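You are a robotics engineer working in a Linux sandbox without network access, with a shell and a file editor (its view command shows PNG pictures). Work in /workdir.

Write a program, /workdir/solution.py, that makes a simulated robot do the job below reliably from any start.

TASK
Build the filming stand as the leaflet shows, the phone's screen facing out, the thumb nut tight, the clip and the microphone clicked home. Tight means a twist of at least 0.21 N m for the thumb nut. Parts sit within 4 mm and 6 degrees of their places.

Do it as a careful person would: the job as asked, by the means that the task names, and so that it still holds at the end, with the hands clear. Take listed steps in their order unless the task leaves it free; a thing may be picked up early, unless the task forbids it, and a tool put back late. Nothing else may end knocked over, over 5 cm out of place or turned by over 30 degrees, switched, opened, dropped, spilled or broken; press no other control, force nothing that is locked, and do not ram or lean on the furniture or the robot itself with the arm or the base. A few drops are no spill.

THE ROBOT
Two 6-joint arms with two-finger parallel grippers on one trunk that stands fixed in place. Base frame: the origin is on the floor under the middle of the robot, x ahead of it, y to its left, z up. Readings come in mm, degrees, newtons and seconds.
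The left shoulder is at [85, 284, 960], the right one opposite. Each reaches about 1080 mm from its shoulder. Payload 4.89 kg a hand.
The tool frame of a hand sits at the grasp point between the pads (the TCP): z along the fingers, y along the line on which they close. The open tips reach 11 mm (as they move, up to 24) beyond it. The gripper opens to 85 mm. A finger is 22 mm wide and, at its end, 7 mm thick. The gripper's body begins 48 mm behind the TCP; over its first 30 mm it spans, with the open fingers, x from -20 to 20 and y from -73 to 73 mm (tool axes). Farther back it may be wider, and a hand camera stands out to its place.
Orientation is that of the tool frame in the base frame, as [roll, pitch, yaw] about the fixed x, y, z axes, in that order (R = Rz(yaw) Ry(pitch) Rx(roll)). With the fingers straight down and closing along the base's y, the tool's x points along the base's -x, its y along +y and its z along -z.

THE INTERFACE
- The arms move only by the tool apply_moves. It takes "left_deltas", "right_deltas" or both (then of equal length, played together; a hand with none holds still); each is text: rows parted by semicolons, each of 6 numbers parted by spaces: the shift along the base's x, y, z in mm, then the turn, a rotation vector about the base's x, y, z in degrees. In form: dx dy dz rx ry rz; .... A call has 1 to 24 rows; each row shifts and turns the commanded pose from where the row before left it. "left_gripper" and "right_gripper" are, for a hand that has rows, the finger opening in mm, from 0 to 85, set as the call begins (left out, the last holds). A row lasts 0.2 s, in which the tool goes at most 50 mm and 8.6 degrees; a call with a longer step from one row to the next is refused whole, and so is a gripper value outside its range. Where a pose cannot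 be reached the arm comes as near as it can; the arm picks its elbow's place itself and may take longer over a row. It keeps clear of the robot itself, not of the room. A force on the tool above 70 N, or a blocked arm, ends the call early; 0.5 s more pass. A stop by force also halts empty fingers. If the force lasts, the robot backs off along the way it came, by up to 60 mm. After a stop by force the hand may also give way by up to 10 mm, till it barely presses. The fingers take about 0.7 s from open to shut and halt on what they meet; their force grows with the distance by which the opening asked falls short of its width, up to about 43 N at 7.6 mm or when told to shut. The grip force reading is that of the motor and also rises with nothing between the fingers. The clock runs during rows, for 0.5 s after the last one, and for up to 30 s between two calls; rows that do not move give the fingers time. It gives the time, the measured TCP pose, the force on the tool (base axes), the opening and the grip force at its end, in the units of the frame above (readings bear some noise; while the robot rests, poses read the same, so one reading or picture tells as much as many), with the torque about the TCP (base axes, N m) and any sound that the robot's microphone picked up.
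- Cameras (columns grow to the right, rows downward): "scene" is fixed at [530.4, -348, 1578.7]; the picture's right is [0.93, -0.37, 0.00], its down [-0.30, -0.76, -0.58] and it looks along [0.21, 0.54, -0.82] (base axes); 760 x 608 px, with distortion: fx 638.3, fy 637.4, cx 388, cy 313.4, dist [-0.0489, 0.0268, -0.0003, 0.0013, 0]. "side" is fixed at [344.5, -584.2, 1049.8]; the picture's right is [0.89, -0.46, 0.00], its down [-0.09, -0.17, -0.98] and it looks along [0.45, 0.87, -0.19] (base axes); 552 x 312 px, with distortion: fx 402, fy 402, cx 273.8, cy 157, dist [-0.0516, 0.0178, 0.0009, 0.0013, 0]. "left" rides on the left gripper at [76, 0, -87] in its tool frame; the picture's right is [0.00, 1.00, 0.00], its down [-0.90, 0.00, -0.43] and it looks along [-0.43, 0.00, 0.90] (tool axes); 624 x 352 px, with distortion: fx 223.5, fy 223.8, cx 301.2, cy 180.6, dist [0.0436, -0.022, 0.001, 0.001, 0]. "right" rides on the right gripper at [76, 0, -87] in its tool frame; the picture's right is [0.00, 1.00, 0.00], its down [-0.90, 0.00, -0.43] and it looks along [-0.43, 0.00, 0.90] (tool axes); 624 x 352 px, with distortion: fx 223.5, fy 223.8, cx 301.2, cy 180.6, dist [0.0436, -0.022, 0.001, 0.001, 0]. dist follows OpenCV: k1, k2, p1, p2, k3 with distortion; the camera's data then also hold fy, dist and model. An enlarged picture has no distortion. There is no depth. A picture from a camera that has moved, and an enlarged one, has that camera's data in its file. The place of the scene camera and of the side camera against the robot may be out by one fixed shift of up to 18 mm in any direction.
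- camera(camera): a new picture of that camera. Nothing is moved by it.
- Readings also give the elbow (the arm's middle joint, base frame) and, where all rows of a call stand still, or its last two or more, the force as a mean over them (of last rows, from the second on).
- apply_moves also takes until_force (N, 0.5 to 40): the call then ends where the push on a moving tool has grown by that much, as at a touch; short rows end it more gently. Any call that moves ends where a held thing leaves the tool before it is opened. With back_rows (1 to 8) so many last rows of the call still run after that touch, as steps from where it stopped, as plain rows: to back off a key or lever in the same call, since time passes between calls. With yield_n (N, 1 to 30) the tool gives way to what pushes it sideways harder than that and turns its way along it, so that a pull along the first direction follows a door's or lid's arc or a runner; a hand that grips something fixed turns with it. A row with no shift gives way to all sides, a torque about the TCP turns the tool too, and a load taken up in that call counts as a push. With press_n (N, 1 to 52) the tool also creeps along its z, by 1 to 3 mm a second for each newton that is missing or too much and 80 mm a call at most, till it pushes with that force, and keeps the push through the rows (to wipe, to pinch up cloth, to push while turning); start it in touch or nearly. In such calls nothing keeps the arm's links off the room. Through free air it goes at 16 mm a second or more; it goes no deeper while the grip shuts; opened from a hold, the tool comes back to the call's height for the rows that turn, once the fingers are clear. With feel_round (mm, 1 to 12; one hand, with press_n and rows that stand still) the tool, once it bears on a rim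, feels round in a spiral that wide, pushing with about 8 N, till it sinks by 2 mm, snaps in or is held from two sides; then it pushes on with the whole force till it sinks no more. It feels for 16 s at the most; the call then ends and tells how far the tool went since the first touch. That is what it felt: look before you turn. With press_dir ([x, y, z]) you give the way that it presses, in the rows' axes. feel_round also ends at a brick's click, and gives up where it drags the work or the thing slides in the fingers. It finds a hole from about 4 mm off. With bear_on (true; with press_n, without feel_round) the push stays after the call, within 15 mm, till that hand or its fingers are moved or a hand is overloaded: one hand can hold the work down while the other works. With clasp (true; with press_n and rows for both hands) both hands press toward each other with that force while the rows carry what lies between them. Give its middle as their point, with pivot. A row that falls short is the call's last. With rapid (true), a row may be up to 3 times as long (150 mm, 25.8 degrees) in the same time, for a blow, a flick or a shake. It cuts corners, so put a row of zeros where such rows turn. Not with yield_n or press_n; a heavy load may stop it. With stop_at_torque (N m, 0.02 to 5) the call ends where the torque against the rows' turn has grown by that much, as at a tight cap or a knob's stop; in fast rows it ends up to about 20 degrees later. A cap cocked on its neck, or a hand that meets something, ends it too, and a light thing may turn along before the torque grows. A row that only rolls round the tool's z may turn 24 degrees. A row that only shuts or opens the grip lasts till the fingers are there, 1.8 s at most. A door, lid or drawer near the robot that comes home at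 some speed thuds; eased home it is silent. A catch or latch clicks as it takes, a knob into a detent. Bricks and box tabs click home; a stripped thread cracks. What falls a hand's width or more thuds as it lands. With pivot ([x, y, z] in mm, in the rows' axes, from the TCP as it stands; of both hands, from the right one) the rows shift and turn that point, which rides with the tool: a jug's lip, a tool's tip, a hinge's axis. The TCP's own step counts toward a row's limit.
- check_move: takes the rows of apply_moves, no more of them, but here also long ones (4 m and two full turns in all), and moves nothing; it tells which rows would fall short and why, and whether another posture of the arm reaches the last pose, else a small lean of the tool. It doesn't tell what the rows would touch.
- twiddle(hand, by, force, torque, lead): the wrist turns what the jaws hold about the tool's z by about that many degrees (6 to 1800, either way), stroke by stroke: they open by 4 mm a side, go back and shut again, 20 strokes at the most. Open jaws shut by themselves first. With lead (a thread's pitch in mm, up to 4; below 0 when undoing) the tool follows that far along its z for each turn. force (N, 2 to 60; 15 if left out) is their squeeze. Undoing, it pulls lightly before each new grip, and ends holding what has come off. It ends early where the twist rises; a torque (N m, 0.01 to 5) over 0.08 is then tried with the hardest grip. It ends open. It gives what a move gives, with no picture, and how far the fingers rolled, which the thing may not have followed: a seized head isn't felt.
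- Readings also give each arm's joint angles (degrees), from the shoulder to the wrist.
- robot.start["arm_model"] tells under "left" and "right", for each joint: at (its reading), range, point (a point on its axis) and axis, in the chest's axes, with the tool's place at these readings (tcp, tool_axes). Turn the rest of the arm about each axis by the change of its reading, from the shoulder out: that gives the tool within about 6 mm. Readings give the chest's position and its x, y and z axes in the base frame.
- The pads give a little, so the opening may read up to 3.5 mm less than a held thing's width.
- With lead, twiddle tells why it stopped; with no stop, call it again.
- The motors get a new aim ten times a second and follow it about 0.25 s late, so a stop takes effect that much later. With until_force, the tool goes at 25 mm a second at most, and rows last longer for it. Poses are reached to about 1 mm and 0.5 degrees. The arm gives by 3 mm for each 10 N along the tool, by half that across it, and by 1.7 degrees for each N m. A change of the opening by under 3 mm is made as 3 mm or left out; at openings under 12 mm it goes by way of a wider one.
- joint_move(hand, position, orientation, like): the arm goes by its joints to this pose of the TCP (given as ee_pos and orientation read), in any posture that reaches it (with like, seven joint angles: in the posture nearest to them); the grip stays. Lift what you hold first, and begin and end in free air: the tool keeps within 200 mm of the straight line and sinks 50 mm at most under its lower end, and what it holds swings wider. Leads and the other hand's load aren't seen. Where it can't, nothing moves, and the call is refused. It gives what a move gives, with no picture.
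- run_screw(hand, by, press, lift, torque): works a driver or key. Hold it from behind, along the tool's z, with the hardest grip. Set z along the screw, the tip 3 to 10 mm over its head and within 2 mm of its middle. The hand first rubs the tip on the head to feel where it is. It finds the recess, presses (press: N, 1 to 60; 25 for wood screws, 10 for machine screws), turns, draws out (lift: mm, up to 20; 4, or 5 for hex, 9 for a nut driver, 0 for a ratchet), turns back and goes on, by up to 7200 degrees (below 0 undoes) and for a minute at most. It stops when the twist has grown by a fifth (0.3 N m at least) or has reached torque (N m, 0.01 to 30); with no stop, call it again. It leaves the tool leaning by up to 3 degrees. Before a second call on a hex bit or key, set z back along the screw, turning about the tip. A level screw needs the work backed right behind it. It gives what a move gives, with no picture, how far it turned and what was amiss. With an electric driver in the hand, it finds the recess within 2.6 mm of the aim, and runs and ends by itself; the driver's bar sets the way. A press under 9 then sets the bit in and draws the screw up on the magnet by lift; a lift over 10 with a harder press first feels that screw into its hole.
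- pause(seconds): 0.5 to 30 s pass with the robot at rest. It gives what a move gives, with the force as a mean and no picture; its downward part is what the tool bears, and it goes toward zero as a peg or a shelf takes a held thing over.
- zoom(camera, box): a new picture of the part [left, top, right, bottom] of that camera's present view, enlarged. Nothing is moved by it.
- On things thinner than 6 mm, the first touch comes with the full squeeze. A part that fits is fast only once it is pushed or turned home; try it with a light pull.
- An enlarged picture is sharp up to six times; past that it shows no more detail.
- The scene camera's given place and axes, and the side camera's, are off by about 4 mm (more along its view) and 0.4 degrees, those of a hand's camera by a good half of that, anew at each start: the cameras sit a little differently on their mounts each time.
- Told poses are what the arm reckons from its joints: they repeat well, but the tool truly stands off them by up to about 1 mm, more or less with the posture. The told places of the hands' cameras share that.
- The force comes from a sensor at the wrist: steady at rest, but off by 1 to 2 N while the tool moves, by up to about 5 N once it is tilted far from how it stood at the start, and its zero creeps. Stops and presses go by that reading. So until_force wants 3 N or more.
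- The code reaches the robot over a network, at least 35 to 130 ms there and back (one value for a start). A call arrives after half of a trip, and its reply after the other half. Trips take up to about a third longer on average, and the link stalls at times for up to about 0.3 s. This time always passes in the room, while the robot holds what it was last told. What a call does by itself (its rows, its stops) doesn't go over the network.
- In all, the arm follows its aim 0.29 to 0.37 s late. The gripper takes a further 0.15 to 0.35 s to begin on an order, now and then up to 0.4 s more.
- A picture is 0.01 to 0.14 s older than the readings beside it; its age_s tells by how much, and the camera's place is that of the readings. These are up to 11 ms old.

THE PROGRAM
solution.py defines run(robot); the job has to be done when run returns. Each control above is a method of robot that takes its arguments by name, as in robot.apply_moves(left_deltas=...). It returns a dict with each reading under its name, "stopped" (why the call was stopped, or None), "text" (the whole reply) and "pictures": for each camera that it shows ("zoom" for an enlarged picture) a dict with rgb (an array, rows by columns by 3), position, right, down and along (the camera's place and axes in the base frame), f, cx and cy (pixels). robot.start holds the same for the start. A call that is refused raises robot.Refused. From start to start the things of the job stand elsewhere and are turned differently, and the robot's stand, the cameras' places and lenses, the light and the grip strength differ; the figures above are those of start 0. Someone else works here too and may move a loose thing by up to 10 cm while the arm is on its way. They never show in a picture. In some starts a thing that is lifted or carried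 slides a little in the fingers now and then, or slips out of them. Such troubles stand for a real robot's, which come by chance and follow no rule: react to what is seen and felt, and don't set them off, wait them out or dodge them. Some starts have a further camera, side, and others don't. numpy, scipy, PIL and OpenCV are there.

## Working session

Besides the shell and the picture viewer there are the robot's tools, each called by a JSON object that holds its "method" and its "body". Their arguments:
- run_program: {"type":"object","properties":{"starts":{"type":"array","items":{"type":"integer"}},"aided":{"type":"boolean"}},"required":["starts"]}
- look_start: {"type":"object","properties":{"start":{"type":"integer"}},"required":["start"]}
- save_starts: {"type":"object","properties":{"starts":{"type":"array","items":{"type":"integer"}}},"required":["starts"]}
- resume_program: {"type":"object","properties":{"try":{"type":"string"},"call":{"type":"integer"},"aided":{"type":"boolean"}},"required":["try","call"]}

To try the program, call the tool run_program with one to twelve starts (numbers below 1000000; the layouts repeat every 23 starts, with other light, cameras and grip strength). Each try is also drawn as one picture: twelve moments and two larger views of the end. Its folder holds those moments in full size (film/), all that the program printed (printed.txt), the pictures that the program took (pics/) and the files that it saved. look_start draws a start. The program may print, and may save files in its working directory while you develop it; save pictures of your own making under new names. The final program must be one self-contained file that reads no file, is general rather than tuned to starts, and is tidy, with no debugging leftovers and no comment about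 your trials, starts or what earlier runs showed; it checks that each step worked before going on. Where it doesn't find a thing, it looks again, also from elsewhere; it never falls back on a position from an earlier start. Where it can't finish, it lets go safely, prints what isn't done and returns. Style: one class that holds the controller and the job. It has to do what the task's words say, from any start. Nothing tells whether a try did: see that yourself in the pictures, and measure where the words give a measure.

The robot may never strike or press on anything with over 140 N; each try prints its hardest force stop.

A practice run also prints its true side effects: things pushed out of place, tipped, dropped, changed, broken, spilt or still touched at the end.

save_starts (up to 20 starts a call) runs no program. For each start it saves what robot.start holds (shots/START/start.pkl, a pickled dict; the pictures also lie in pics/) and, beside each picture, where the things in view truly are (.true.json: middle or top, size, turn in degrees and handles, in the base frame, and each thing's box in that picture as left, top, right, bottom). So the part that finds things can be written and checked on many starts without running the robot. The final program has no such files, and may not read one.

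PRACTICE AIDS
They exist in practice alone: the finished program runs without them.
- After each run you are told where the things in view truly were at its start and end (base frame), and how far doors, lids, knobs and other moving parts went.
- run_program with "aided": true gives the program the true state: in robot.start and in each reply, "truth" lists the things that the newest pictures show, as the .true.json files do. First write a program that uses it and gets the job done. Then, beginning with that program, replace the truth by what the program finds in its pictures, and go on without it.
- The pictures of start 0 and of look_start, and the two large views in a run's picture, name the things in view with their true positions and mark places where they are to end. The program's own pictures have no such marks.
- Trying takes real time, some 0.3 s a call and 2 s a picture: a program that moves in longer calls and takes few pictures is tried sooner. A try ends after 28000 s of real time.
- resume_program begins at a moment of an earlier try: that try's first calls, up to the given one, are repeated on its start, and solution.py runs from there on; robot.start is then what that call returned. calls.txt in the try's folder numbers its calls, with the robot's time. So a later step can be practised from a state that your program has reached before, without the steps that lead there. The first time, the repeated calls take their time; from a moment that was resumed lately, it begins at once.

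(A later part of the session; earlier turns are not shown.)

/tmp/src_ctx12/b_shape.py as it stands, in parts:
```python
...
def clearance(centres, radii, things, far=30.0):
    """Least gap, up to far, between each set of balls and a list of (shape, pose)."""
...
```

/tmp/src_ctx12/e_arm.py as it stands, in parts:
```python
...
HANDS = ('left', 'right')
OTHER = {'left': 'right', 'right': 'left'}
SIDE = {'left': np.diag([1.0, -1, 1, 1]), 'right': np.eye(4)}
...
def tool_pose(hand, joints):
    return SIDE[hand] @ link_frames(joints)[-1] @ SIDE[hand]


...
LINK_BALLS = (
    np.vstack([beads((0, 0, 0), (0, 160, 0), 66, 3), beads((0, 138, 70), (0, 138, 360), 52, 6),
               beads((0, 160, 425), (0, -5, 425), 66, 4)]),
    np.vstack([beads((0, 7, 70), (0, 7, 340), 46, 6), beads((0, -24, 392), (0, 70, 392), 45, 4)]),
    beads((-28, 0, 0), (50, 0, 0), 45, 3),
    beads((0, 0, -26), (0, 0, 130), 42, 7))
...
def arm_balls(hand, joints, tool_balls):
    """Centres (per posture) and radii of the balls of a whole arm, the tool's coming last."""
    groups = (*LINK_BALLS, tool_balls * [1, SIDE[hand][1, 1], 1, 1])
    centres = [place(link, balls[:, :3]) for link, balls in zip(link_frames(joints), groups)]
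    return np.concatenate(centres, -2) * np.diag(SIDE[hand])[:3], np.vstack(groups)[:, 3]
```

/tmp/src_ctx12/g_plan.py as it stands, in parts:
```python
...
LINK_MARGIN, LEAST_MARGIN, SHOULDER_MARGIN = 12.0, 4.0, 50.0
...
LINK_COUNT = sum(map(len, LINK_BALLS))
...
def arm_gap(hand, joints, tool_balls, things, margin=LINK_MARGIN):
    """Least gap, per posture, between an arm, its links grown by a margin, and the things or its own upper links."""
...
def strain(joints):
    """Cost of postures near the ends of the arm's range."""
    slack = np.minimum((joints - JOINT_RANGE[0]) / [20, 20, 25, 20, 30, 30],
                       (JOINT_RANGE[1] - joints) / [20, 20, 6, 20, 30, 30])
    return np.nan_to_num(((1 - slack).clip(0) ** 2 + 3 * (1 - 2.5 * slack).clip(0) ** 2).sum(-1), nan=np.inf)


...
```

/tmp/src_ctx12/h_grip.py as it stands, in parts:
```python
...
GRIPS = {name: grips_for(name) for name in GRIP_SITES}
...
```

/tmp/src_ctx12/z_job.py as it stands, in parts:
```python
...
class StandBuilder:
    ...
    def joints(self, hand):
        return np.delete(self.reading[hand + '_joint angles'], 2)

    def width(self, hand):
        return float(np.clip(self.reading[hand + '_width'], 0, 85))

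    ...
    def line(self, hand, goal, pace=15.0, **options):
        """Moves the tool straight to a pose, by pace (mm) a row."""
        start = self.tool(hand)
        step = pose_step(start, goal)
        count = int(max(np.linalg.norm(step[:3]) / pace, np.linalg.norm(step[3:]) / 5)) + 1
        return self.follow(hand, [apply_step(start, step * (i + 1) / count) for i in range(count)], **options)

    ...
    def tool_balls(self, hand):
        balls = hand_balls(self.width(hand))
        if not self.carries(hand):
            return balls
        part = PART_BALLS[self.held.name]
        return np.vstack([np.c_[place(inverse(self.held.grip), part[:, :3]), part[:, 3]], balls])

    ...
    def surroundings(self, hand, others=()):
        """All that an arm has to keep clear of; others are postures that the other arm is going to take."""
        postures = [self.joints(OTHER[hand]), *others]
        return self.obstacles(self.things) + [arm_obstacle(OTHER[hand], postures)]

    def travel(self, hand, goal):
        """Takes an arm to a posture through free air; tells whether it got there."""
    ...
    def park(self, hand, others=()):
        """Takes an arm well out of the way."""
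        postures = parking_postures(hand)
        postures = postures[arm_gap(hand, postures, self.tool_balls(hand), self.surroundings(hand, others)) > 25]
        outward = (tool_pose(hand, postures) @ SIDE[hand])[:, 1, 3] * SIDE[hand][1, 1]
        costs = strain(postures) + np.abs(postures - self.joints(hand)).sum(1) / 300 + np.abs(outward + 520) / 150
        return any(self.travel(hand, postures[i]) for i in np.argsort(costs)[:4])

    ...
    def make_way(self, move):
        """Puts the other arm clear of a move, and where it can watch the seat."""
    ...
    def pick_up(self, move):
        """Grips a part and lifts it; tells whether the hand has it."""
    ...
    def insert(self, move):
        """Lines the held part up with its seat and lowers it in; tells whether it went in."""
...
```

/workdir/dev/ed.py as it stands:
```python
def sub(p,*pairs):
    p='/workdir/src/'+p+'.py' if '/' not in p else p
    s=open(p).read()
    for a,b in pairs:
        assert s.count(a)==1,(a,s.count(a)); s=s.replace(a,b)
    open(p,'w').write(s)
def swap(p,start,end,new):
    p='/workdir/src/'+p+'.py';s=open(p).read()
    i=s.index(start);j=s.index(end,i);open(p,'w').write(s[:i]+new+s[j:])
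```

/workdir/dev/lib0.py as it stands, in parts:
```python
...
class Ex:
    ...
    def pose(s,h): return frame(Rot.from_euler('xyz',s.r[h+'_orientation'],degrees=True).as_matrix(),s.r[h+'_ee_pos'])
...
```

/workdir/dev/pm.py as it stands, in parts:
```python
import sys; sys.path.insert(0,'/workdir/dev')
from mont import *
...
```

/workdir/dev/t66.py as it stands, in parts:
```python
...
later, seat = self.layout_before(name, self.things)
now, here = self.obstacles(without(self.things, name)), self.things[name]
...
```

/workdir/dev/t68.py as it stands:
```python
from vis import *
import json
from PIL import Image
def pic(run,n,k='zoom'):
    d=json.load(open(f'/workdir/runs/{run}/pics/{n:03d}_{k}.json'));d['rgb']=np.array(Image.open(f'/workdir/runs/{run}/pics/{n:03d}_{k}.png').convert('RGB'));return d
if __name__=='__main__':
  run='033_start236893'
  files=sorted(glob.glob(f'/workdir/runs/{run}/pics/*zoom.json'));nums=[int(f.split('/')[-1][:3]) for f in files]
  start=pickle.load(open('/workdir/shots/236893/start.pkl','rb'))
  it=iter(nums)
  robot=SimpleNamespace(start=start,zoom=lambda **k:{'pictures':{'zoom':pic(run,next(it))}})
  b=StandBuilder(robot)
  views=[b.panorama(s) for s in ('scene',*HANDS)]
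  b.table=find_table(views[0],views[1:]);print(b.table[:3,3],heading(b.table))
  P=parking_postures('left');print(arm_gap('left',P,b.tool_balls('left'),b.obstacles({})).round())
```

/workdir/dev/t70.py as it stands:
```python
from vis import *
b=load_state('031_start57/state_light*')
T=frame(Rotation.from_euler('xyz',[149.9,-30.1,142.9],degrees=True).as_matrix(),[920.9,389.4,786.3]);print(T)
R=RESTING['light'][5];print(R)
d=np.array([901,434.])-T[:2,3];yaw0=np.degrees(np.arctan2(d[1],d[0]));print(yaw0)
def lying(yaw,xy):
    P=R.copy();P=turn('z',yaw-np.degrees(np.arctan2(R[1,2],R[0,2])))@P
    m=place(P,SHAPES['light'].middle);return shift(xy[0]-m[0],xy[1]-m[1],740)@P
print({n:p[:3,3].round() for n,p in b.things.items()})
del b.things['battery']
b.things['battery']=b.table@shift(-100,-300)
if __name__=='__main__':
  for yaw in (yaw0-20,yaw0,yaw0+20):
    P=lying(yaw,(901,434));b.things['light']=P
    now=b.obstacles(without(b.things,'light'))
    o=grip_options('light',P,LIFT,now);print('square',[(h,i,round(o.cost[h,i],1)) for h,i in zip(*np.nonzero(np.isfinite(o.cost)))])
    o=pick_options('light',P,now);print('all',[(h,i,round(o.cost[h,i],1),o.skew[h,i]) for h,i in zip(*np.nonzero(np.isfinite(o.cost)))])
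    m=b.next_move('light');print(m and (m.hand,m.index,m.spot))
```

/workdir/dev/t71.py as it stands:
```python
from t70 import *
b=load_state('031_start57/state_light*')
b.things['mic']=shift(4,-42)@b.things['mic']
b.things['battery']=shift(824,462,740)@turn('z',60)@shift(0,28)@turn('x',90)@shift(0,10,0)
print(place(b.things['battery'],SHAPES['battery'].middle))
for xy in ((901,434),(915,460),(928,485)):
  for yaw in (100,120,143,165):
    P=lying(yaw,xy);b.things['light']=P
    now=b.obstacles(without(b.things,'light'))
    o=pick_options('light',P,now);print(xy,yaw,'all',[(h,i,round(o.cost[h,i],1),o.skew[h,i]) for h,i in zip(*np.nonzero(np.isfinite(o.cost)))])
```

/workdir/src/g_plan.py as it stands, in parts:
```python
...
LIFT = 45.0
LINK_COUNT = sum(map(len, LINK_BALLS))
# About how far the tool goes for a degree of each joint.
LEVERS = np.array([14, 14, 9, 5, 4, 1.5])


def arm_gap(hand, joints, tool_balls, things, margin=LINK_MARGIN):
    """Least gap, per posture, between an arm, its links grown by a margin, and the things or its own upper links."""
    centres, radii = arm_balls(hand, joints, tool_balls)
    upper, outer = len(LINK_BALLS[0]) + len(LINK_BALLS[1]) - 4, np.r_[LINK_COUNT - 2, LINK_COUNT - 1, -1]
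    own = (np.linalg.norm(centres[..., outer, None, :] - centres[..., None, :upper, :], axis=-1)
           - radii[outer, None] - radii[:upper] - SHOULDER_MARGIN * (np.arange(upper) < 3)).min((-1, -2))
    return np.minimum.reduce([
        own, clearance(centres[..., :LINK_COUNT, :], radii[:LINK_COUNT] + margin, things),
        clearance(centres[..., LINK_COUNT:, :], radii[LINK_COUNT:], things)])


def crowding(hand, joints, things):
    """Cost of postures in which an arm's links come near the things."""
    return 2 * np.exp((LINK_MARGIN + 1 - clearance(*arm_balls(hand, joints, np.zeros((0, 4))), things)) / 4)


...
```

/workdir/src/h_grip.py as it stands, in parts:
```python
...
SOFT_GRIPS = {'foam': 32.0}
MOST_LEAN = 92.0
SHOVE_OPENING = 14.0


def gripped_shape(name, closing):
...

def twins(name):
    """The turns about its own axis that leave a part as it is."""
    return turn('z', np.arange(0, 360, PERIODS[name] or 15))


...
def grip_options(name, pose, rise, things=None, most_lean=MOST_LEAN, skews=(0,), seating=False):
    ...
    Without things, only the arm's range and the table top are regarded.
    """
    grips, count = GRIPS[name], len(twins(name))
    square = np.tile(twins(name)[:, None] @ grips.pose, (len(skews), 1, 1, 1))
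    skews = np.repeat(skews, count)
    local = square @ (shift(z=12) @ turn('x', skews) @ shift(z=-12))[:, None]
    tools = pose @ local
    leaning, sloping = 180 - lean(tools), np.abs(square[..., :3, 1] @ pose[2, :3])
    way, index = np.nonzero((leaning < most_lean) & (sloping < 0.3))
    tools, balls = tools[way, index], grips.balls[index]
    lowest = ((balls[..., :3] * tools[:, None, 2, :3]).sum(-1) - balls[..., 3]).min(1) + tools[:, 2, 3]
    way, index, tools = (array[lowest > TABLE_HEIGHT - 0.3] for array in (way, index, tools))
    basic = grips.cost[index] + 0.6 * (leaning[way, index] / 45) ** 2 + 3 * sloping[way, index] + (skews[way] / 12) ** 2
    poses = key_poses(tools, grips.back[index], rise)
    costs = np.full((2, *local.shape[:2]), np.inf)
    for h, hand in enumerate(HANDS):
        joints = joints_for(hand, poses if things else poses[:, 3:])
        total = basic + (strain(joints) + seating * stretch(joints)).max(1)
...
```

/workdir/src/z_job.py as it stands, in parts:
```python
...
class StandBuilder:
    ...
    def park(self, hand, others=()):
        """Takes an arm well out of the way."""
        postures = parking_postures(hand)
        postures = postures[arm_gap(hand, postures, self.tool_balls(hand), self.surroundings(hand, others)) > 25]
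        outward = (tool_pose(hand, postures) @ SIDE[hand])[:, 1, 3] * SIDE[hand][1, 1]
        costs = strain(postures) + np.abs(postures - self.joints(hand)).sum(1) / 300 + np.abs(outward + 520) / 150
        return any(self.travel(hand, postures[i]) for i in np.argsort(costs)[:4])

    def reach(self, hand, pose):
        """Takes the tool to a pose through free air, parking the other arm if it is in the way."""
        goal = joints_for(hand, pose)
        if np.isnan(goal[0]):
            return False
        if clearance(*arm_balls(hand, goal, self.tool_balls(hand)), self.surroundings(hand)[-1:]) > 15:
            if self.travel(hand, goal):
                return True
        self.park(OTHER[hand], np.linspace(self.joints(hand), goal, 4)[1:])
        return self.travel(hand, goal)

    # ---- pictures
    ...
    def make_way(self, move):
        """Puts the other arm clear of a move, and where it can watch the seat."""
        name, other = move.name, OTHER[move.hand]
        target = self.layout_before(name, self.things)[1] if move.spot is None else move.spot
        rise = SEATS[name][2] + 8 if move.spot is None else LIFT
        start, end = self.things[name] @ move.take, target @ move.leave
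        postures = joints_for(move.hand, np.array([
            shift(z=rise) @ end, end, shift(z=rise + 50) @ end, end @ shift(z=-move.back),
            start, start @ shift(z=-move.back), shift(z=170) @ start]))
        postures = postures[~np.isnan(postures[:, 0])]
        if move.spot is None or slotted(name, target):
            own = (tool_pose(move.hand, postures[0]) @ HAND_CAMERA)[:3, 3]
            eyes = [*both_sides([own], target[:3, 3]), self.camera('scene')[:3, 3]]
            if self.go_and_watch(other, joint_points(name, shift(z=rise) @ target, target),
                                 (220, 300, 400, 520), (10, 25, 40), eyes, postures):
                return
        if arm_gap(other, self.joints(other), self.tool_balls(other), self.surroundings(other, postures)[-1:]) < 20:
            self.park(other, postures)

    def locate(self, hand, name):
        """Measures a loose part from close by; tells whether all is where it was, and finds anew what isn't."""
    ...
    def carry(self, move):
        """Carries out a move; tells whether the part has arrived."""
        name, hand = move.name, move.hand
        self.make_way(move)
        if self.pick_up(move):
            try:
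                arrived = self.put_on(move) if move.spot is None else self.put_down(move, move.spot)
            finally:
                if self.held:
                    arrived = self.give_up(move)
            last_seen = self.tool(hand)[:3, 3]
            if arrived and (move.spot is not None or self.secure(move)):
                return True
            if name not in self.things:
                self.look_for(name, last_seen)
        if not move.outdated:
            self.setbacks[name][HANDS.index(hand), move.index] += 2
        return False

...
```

View /tmp/o.png

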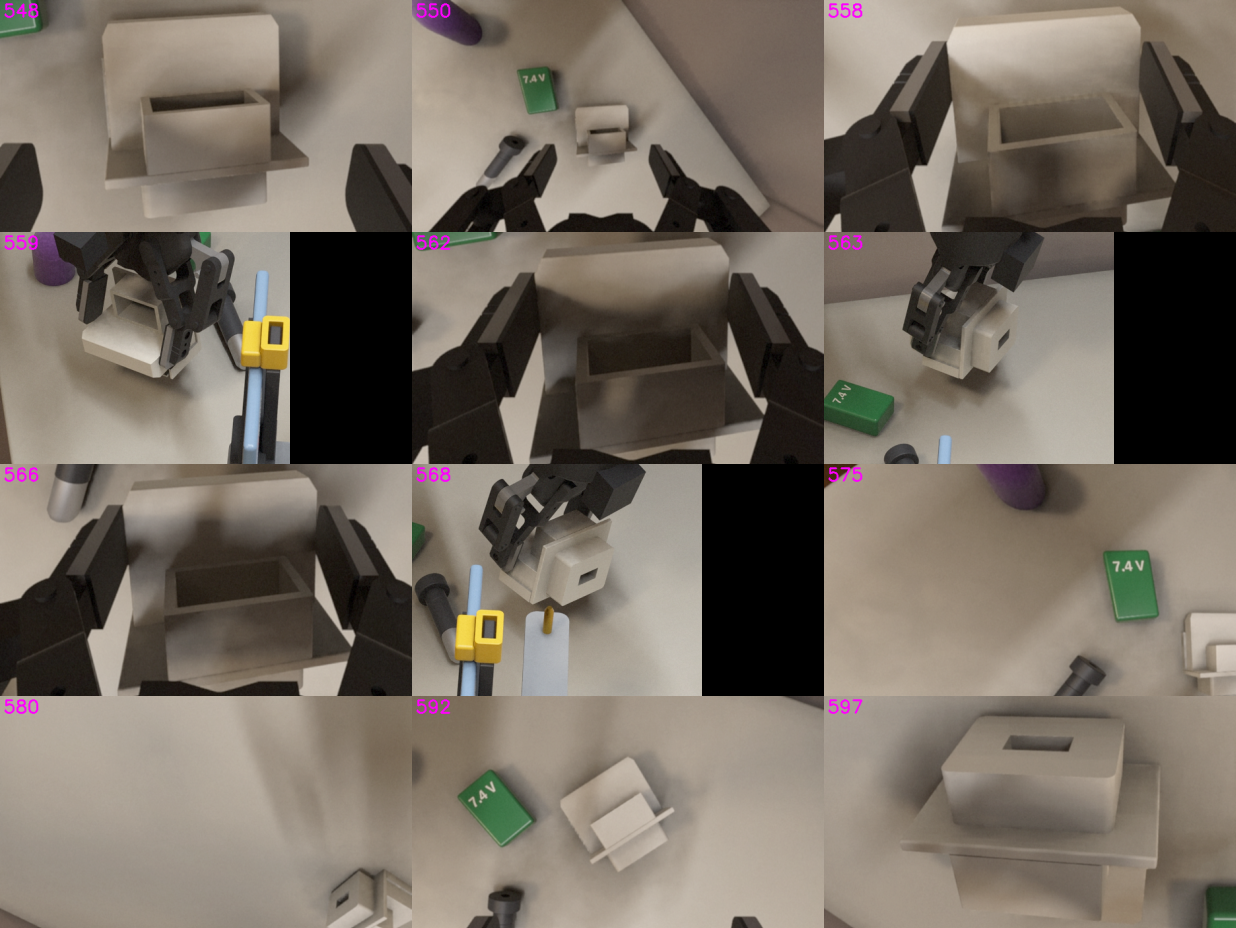

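```bash
cd /workdir && cat > /tmp/e1.py <<'EOF'
import sys; sys.path.insert(0,'/workdir/dev')
from ed import *
sub('g_plan',
 ("""LINK_COUNT = sum(map(len, LINK_BALLS))
""","""LINK_COUNT = sum(map(len, LINK_BALLS))
# The first ball of an arm stays where it is in every posture.
MOVING = slice(1, LINK_COUNT)
"""),
 ("""        own, clearance(centres[..., :LINK_COUNT, :], radii[:LINK_COUNT] + margin, things),
""","""        own, clearance(centres[..., MOVING, :], radii[MOVING] + margin, things),
"""),
 ("""    return 2 * np.exp((LINK_MARGIN + 1 - clearance(*arm_balls(hand, joints, np.zeros((0, 4))), things)) / 4)
""","""    centres, radii = arm_balls(hand, joints, np.zeros((0, 4)))
    return 2 * np.exp((LINK_MARGIN + 1 - clearance(centres[..., MOVING, :], radii[MOVING], things)) / 4)
"""))
sub('h_grip',
 ("""MOST_LEAN = 92.0
""","""MOST_LEAN = 92.0
# Wider parts wedge between skewed fingers instead of tipping into line.
WIDEST_SKEWED = 40.0
"""),
 ("""    way, index = np.nonzero((leaning < most_lean) & (sloping < 0.3))
""","""    tipping = (skews[:, None] == 0) | (grips.width <= WIDEST_SKEWED)
    way, index = np.nonzero((leaning < most_lean) & (sloping < 0.3) & tipping)
"""),
 ("""def twins(name):
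""","""def likeness(grips, index):
    \"\"\"How much each grip is like one of them: 1 for that one, 0 for those that hold the part in another way.\"\"\"
    alike = np.abs(grips.pose[:, :3, 2] - grips.pose[index, :3, 2]).max(1) < 0.3
    return 0.5 * (alike & (grips.width == grips.width[index])) + 0.5 * (np.arange(len(alike)) == index)


def twins(name):
"""))
sub('z_job',
 ("""        postures = postures[arm_gap(hand, postures, self.tool_balls(hand), self.surroundings(hand, others)) > 25]
        outward = (tool_pose(hand, postures) @ SIDE[hand])[:, 1, 3] * SIDE[hand][1, 1]
        costs = strain(postures) + np.abs(postures - self.joints(hand)).sum(1) / 300 + np.abs(outward + 520) / 150
        return any(self.travel(hand, postures[i]) for i in np.argsort(costs)[:4])
""","""        gaps = arm_gap(hand, postures, self.tool_balls(hand), self.surroundings(hand, others))
        outward = (tool_pose(hand, postures) @ SIDE[hand])[:, 1, 3] * SIDE[hand][1, 1]
        costs = (strain(postures) + np.abs(postures - self.joints(hand)).sum(1) / 300 + np.abs(outward + 520) / 150
                 + (25 - gaps).clip(0))
        return any(self.travel(hand, postures[i]) for i in np.argsort(costs)[:4] if gaps[i] > 3)

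    def gap_between_arms(self, hand, postures):
        \"\"\"How near an arm comes, in some postures, to the other one as that stands now.\"\"\"
        balls = arm_balls(hand, np.atleast_2d(postures), self.tool_balls(hand))
        return clearance(*balls, self.surroundings(hand)[-1:]).min()
"""),
 ("""        if clearance(*arm_balls(hand, goal, self.tool_balls(hand)), self.surroundings(hand)[-1:]) > 15:
            if self.travel(hand, goal):
                return True
        self.park(OTHER[hand], np.linspace(self.joints(hand), goal, 4)[1:])
        return self.travel(hand, goal)
""","""        if self.gap_between_arms(hand, goal) > 15 and self.travel(hand, goal):
            return True
        self.park(OTHER[hand], np.linspace(self.joints(hand), goal, 4)[1:]) or self.park(OTHER[hand], [goal])
        return self.gap_between_arms(hand, goal) > 0 and self.travel(hand, goal)
"""),
 ("""        \"\"\"Puts the other arm clear of a move, and where it can watch the seat.\"\"\"
""","""        \"\"\"Puts the other arm clear of a move, and where it can watch the seat; tells whether it is clear.\"\"\"
"""),
 ("""                                 (220, 300, 400, 520), (10, 25, 40), eyes, postures):
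                return
        if arm_gap(other, self.joints(other), self.tool_balls(other), self.surroundings(other, postures)[-1:]) < 20:
            self.park(other, postures)
""","""                                 (220, 300, 400, 520), (10, 25, 40), eyes, postures):
                return True
        if self.gap_between_arms(move.hand, postures) < 35:
            self.park(other, postures)
        return self.gap_between_arms(move.hand, postures) > 0
"""),
 ("""        self.make_way(move)
        if self.pick_up(move):
""","""        if self.make_way(move) and self.pick_up(move):
"""),
 ("""            self.setbacks[name][HANDS.index(hand), move.index] += 2
""","""            self.setbacks[name][HANDS.index(hand)] += 2 * likeness(GRIPS[name], move.index)
"""))
EOF
python /tmp/e1.py && grep -n "def clearance" -A22 src/b_shape.py && awk 'length>120' src/*.py; cd dev && OMP_NUM_THREADS=1 python t68.py
```

```text
138:def clearance(centres, radii, things, far=30.0):
139-    """Least gap, up to far, between each set of balls and a list of (shape, pose)."""
140-    gaps, radii = np.full(centres.shape[:-1], far), np.broadcast_to(radii, centres.shape[:-1])
141-    flat = centres.reshape(-1, 3)
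142-    low, high = flat.min(0, initial=1e6) - radii.max(initial=0), flat.max(0, initial=-1e6) + radii.max(initial=0)
143-    for shape, pose in things:
144-        middle, half = place(pose, shape.middle), np.abs(pose[:3, :3]) @ shape.half + far
145-        if (middle + half > low).all() and (middle - half < high).all():
146-            local = place(inverse(pose), flat).reshape(centres.shape)
147-            beyond = np.abs(local - shape.middle) - shape.half
148-            near = np.maximum(np.maximum(beyond[..., 0], beyond[..., 1]), beyond[..., 2]) < radii + far
149-            gaps[near] = np.minimum(gaps[near], box_gaps(shape.boxes, local[near]) - radii[near])
150-    return gaps.min(-1)
151-
152-
153-def obstacle(boxes):
154-    """A shape that is only to be kept clear of, from rows of rounded boxes."""
155-    low, high = (boxes[:, :3] - boxes[:, 3:6]).min(0), (boxes[:, :3] + boxes[:, 3:6]).max(0)
156-    return SimpleNamespace(boxes=boxes, middle=(low + high) / 2, half=(high - low) / 2)
157-
158-
159-def spread_out(points, count):
160-    """Indices of some points that cover them all evenly."""
[ 960. -102.  740.] -90.0
[ -47.  -43.  -21. -121.  -94.  -94. -244. -245. -244.   14.   13.   28.   30.   30.   30.  -49.  -36.   -8. -121.  -94.  -94. -244. -244. -244.   30.   30.   30.   30.
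   30.   30.  -15.  -15.  -15. -104. -104. -104. -244. -245. -244.   30.   30.   30.   30.   30.   30.  -33.  -33.  -33. -134. -134. -134. -245. -245. -245.]
```

```bash
cd /workdir && cat > /tmp/e2.py <<'EOF'
import sys; sys.path.insert(0,'/workdir/dev')
from ed import *
sub('z_job',
 ("""[1:]) or self.park(OTHER[hand], [goal])
""","""[1:])
"""),
 ("""        if self.gap_between_arms(move.hand, postures) < 35:
""","""        if arm_gap(other, self.joints(other), self.tool_balls(other), self.surroundings(other, postures)[-1:]) < 20:
"""))
EOF
python /tmp/e2.py; awk 'length>120' src/*.py; cd dev; (OMP_NUM_THREADS=1 timeout 500 python synth.py l 1 2 3 4 > /tmp/s1.txt 2>&1 &  OMP_NUM_THREADS=1 timeout 500 python synth.py l 5 6 7 > /tmp/s2.txt 2>&1; OMP_NUM_THREADS=1 python t71.py 2>&1 | sed -e 's/np.int64(\([-0-9]*\))/\1/g' -e 's/np.float64(\([-0-9.]*\))/\1/g' | tail -8; wait); cat /tmp/s1.txt /tmp/s2.txt
```

```text
(915, 460) 100 all [(0, 28, 1.6, 0), (0, 29, 1.6, 0), (0, 74, 1.3, 0), (0, 75, 1.3, 0), (0, 76, 1.6, 0), (0, 77, 1.6, 0), (0, 78, 2.5, 0), (0, 79, 2.5, 0)]
(915, 460) 120 all [(0, 74, 1.4, 0), (0, 75, 1.4, 0)]
(915, 460) 143 all [(0, 74, 2.3, 0), (0, 75, 2.3, 0)]
(915, 460) 165 all []
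(928, 485) 100 all [(0, 28, 1.8, 0), (0, 29, 1.8, 0), (0, 74, 1.7, 0), (0, 75, 1.7, 0), (0, 76, 1.6, 0), (0, 77, 1.6, 0), (0, 78, 5.9, 0), (0, 79, 5.9, 0)]
(928, 485) 120 all [(0, 74, 2.4, 0), (0, 75, 2.4, 0)]
(928, 485) 143 all []
(928, 485) 165 all []
1 103s 954 -90 ok | >cradle >light >battery >mic
2 84s 960 -42 ok | >base >mic
3 100s 960 -24 ok | >base >mic
4 137s 954 -54 FAILED shove mic | >base >nut room mic False !SHOVE mic
5 130s 1002 -90 ok | >base >nut >cradle >light >light
6 154s 1008 -54 ok | >nut >cradle >clip >battery >mic
7 199s 721 -628 ok | >clip >battery >mic
```

```bash
cd /workdir && cat dev/make.py | head -30; python dev/make.py dev && grep -n "^DROPS\|^RESUME" solution.py; python -c "
import random
random.seed(12)
print([23*random.randrange(100,43000)+k for k in (0,1,3,4,5,6,12,14,19,20)])"
```

```text
import glob,sys,os
s=''.join(open(f).read() for f in sorted(glob.glob('/workdir/src/[a-z]_*.py')))
if sys.argv[1]!='final':
    s+='\nRESUME=%r;UNTIL=%r\n'%(sys.argv[2] if len(sys.argv)>2 else None,sys.argv[3] if len(sys.argv)>3 else None)+'DROPS=%s\n'%os.environ.get('DROPS','()')+open('/workdir/dev/hooks.py').read()
open('/workdir/solution.py','w').write(s);compile(s,'s','exec')
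2531:RESUME=None;UNTIL=None
2532:DROPS=()
[717623, 407745, 799874, 529533, 217240, 577559, 18665, 567171, 729648, 415400]
```

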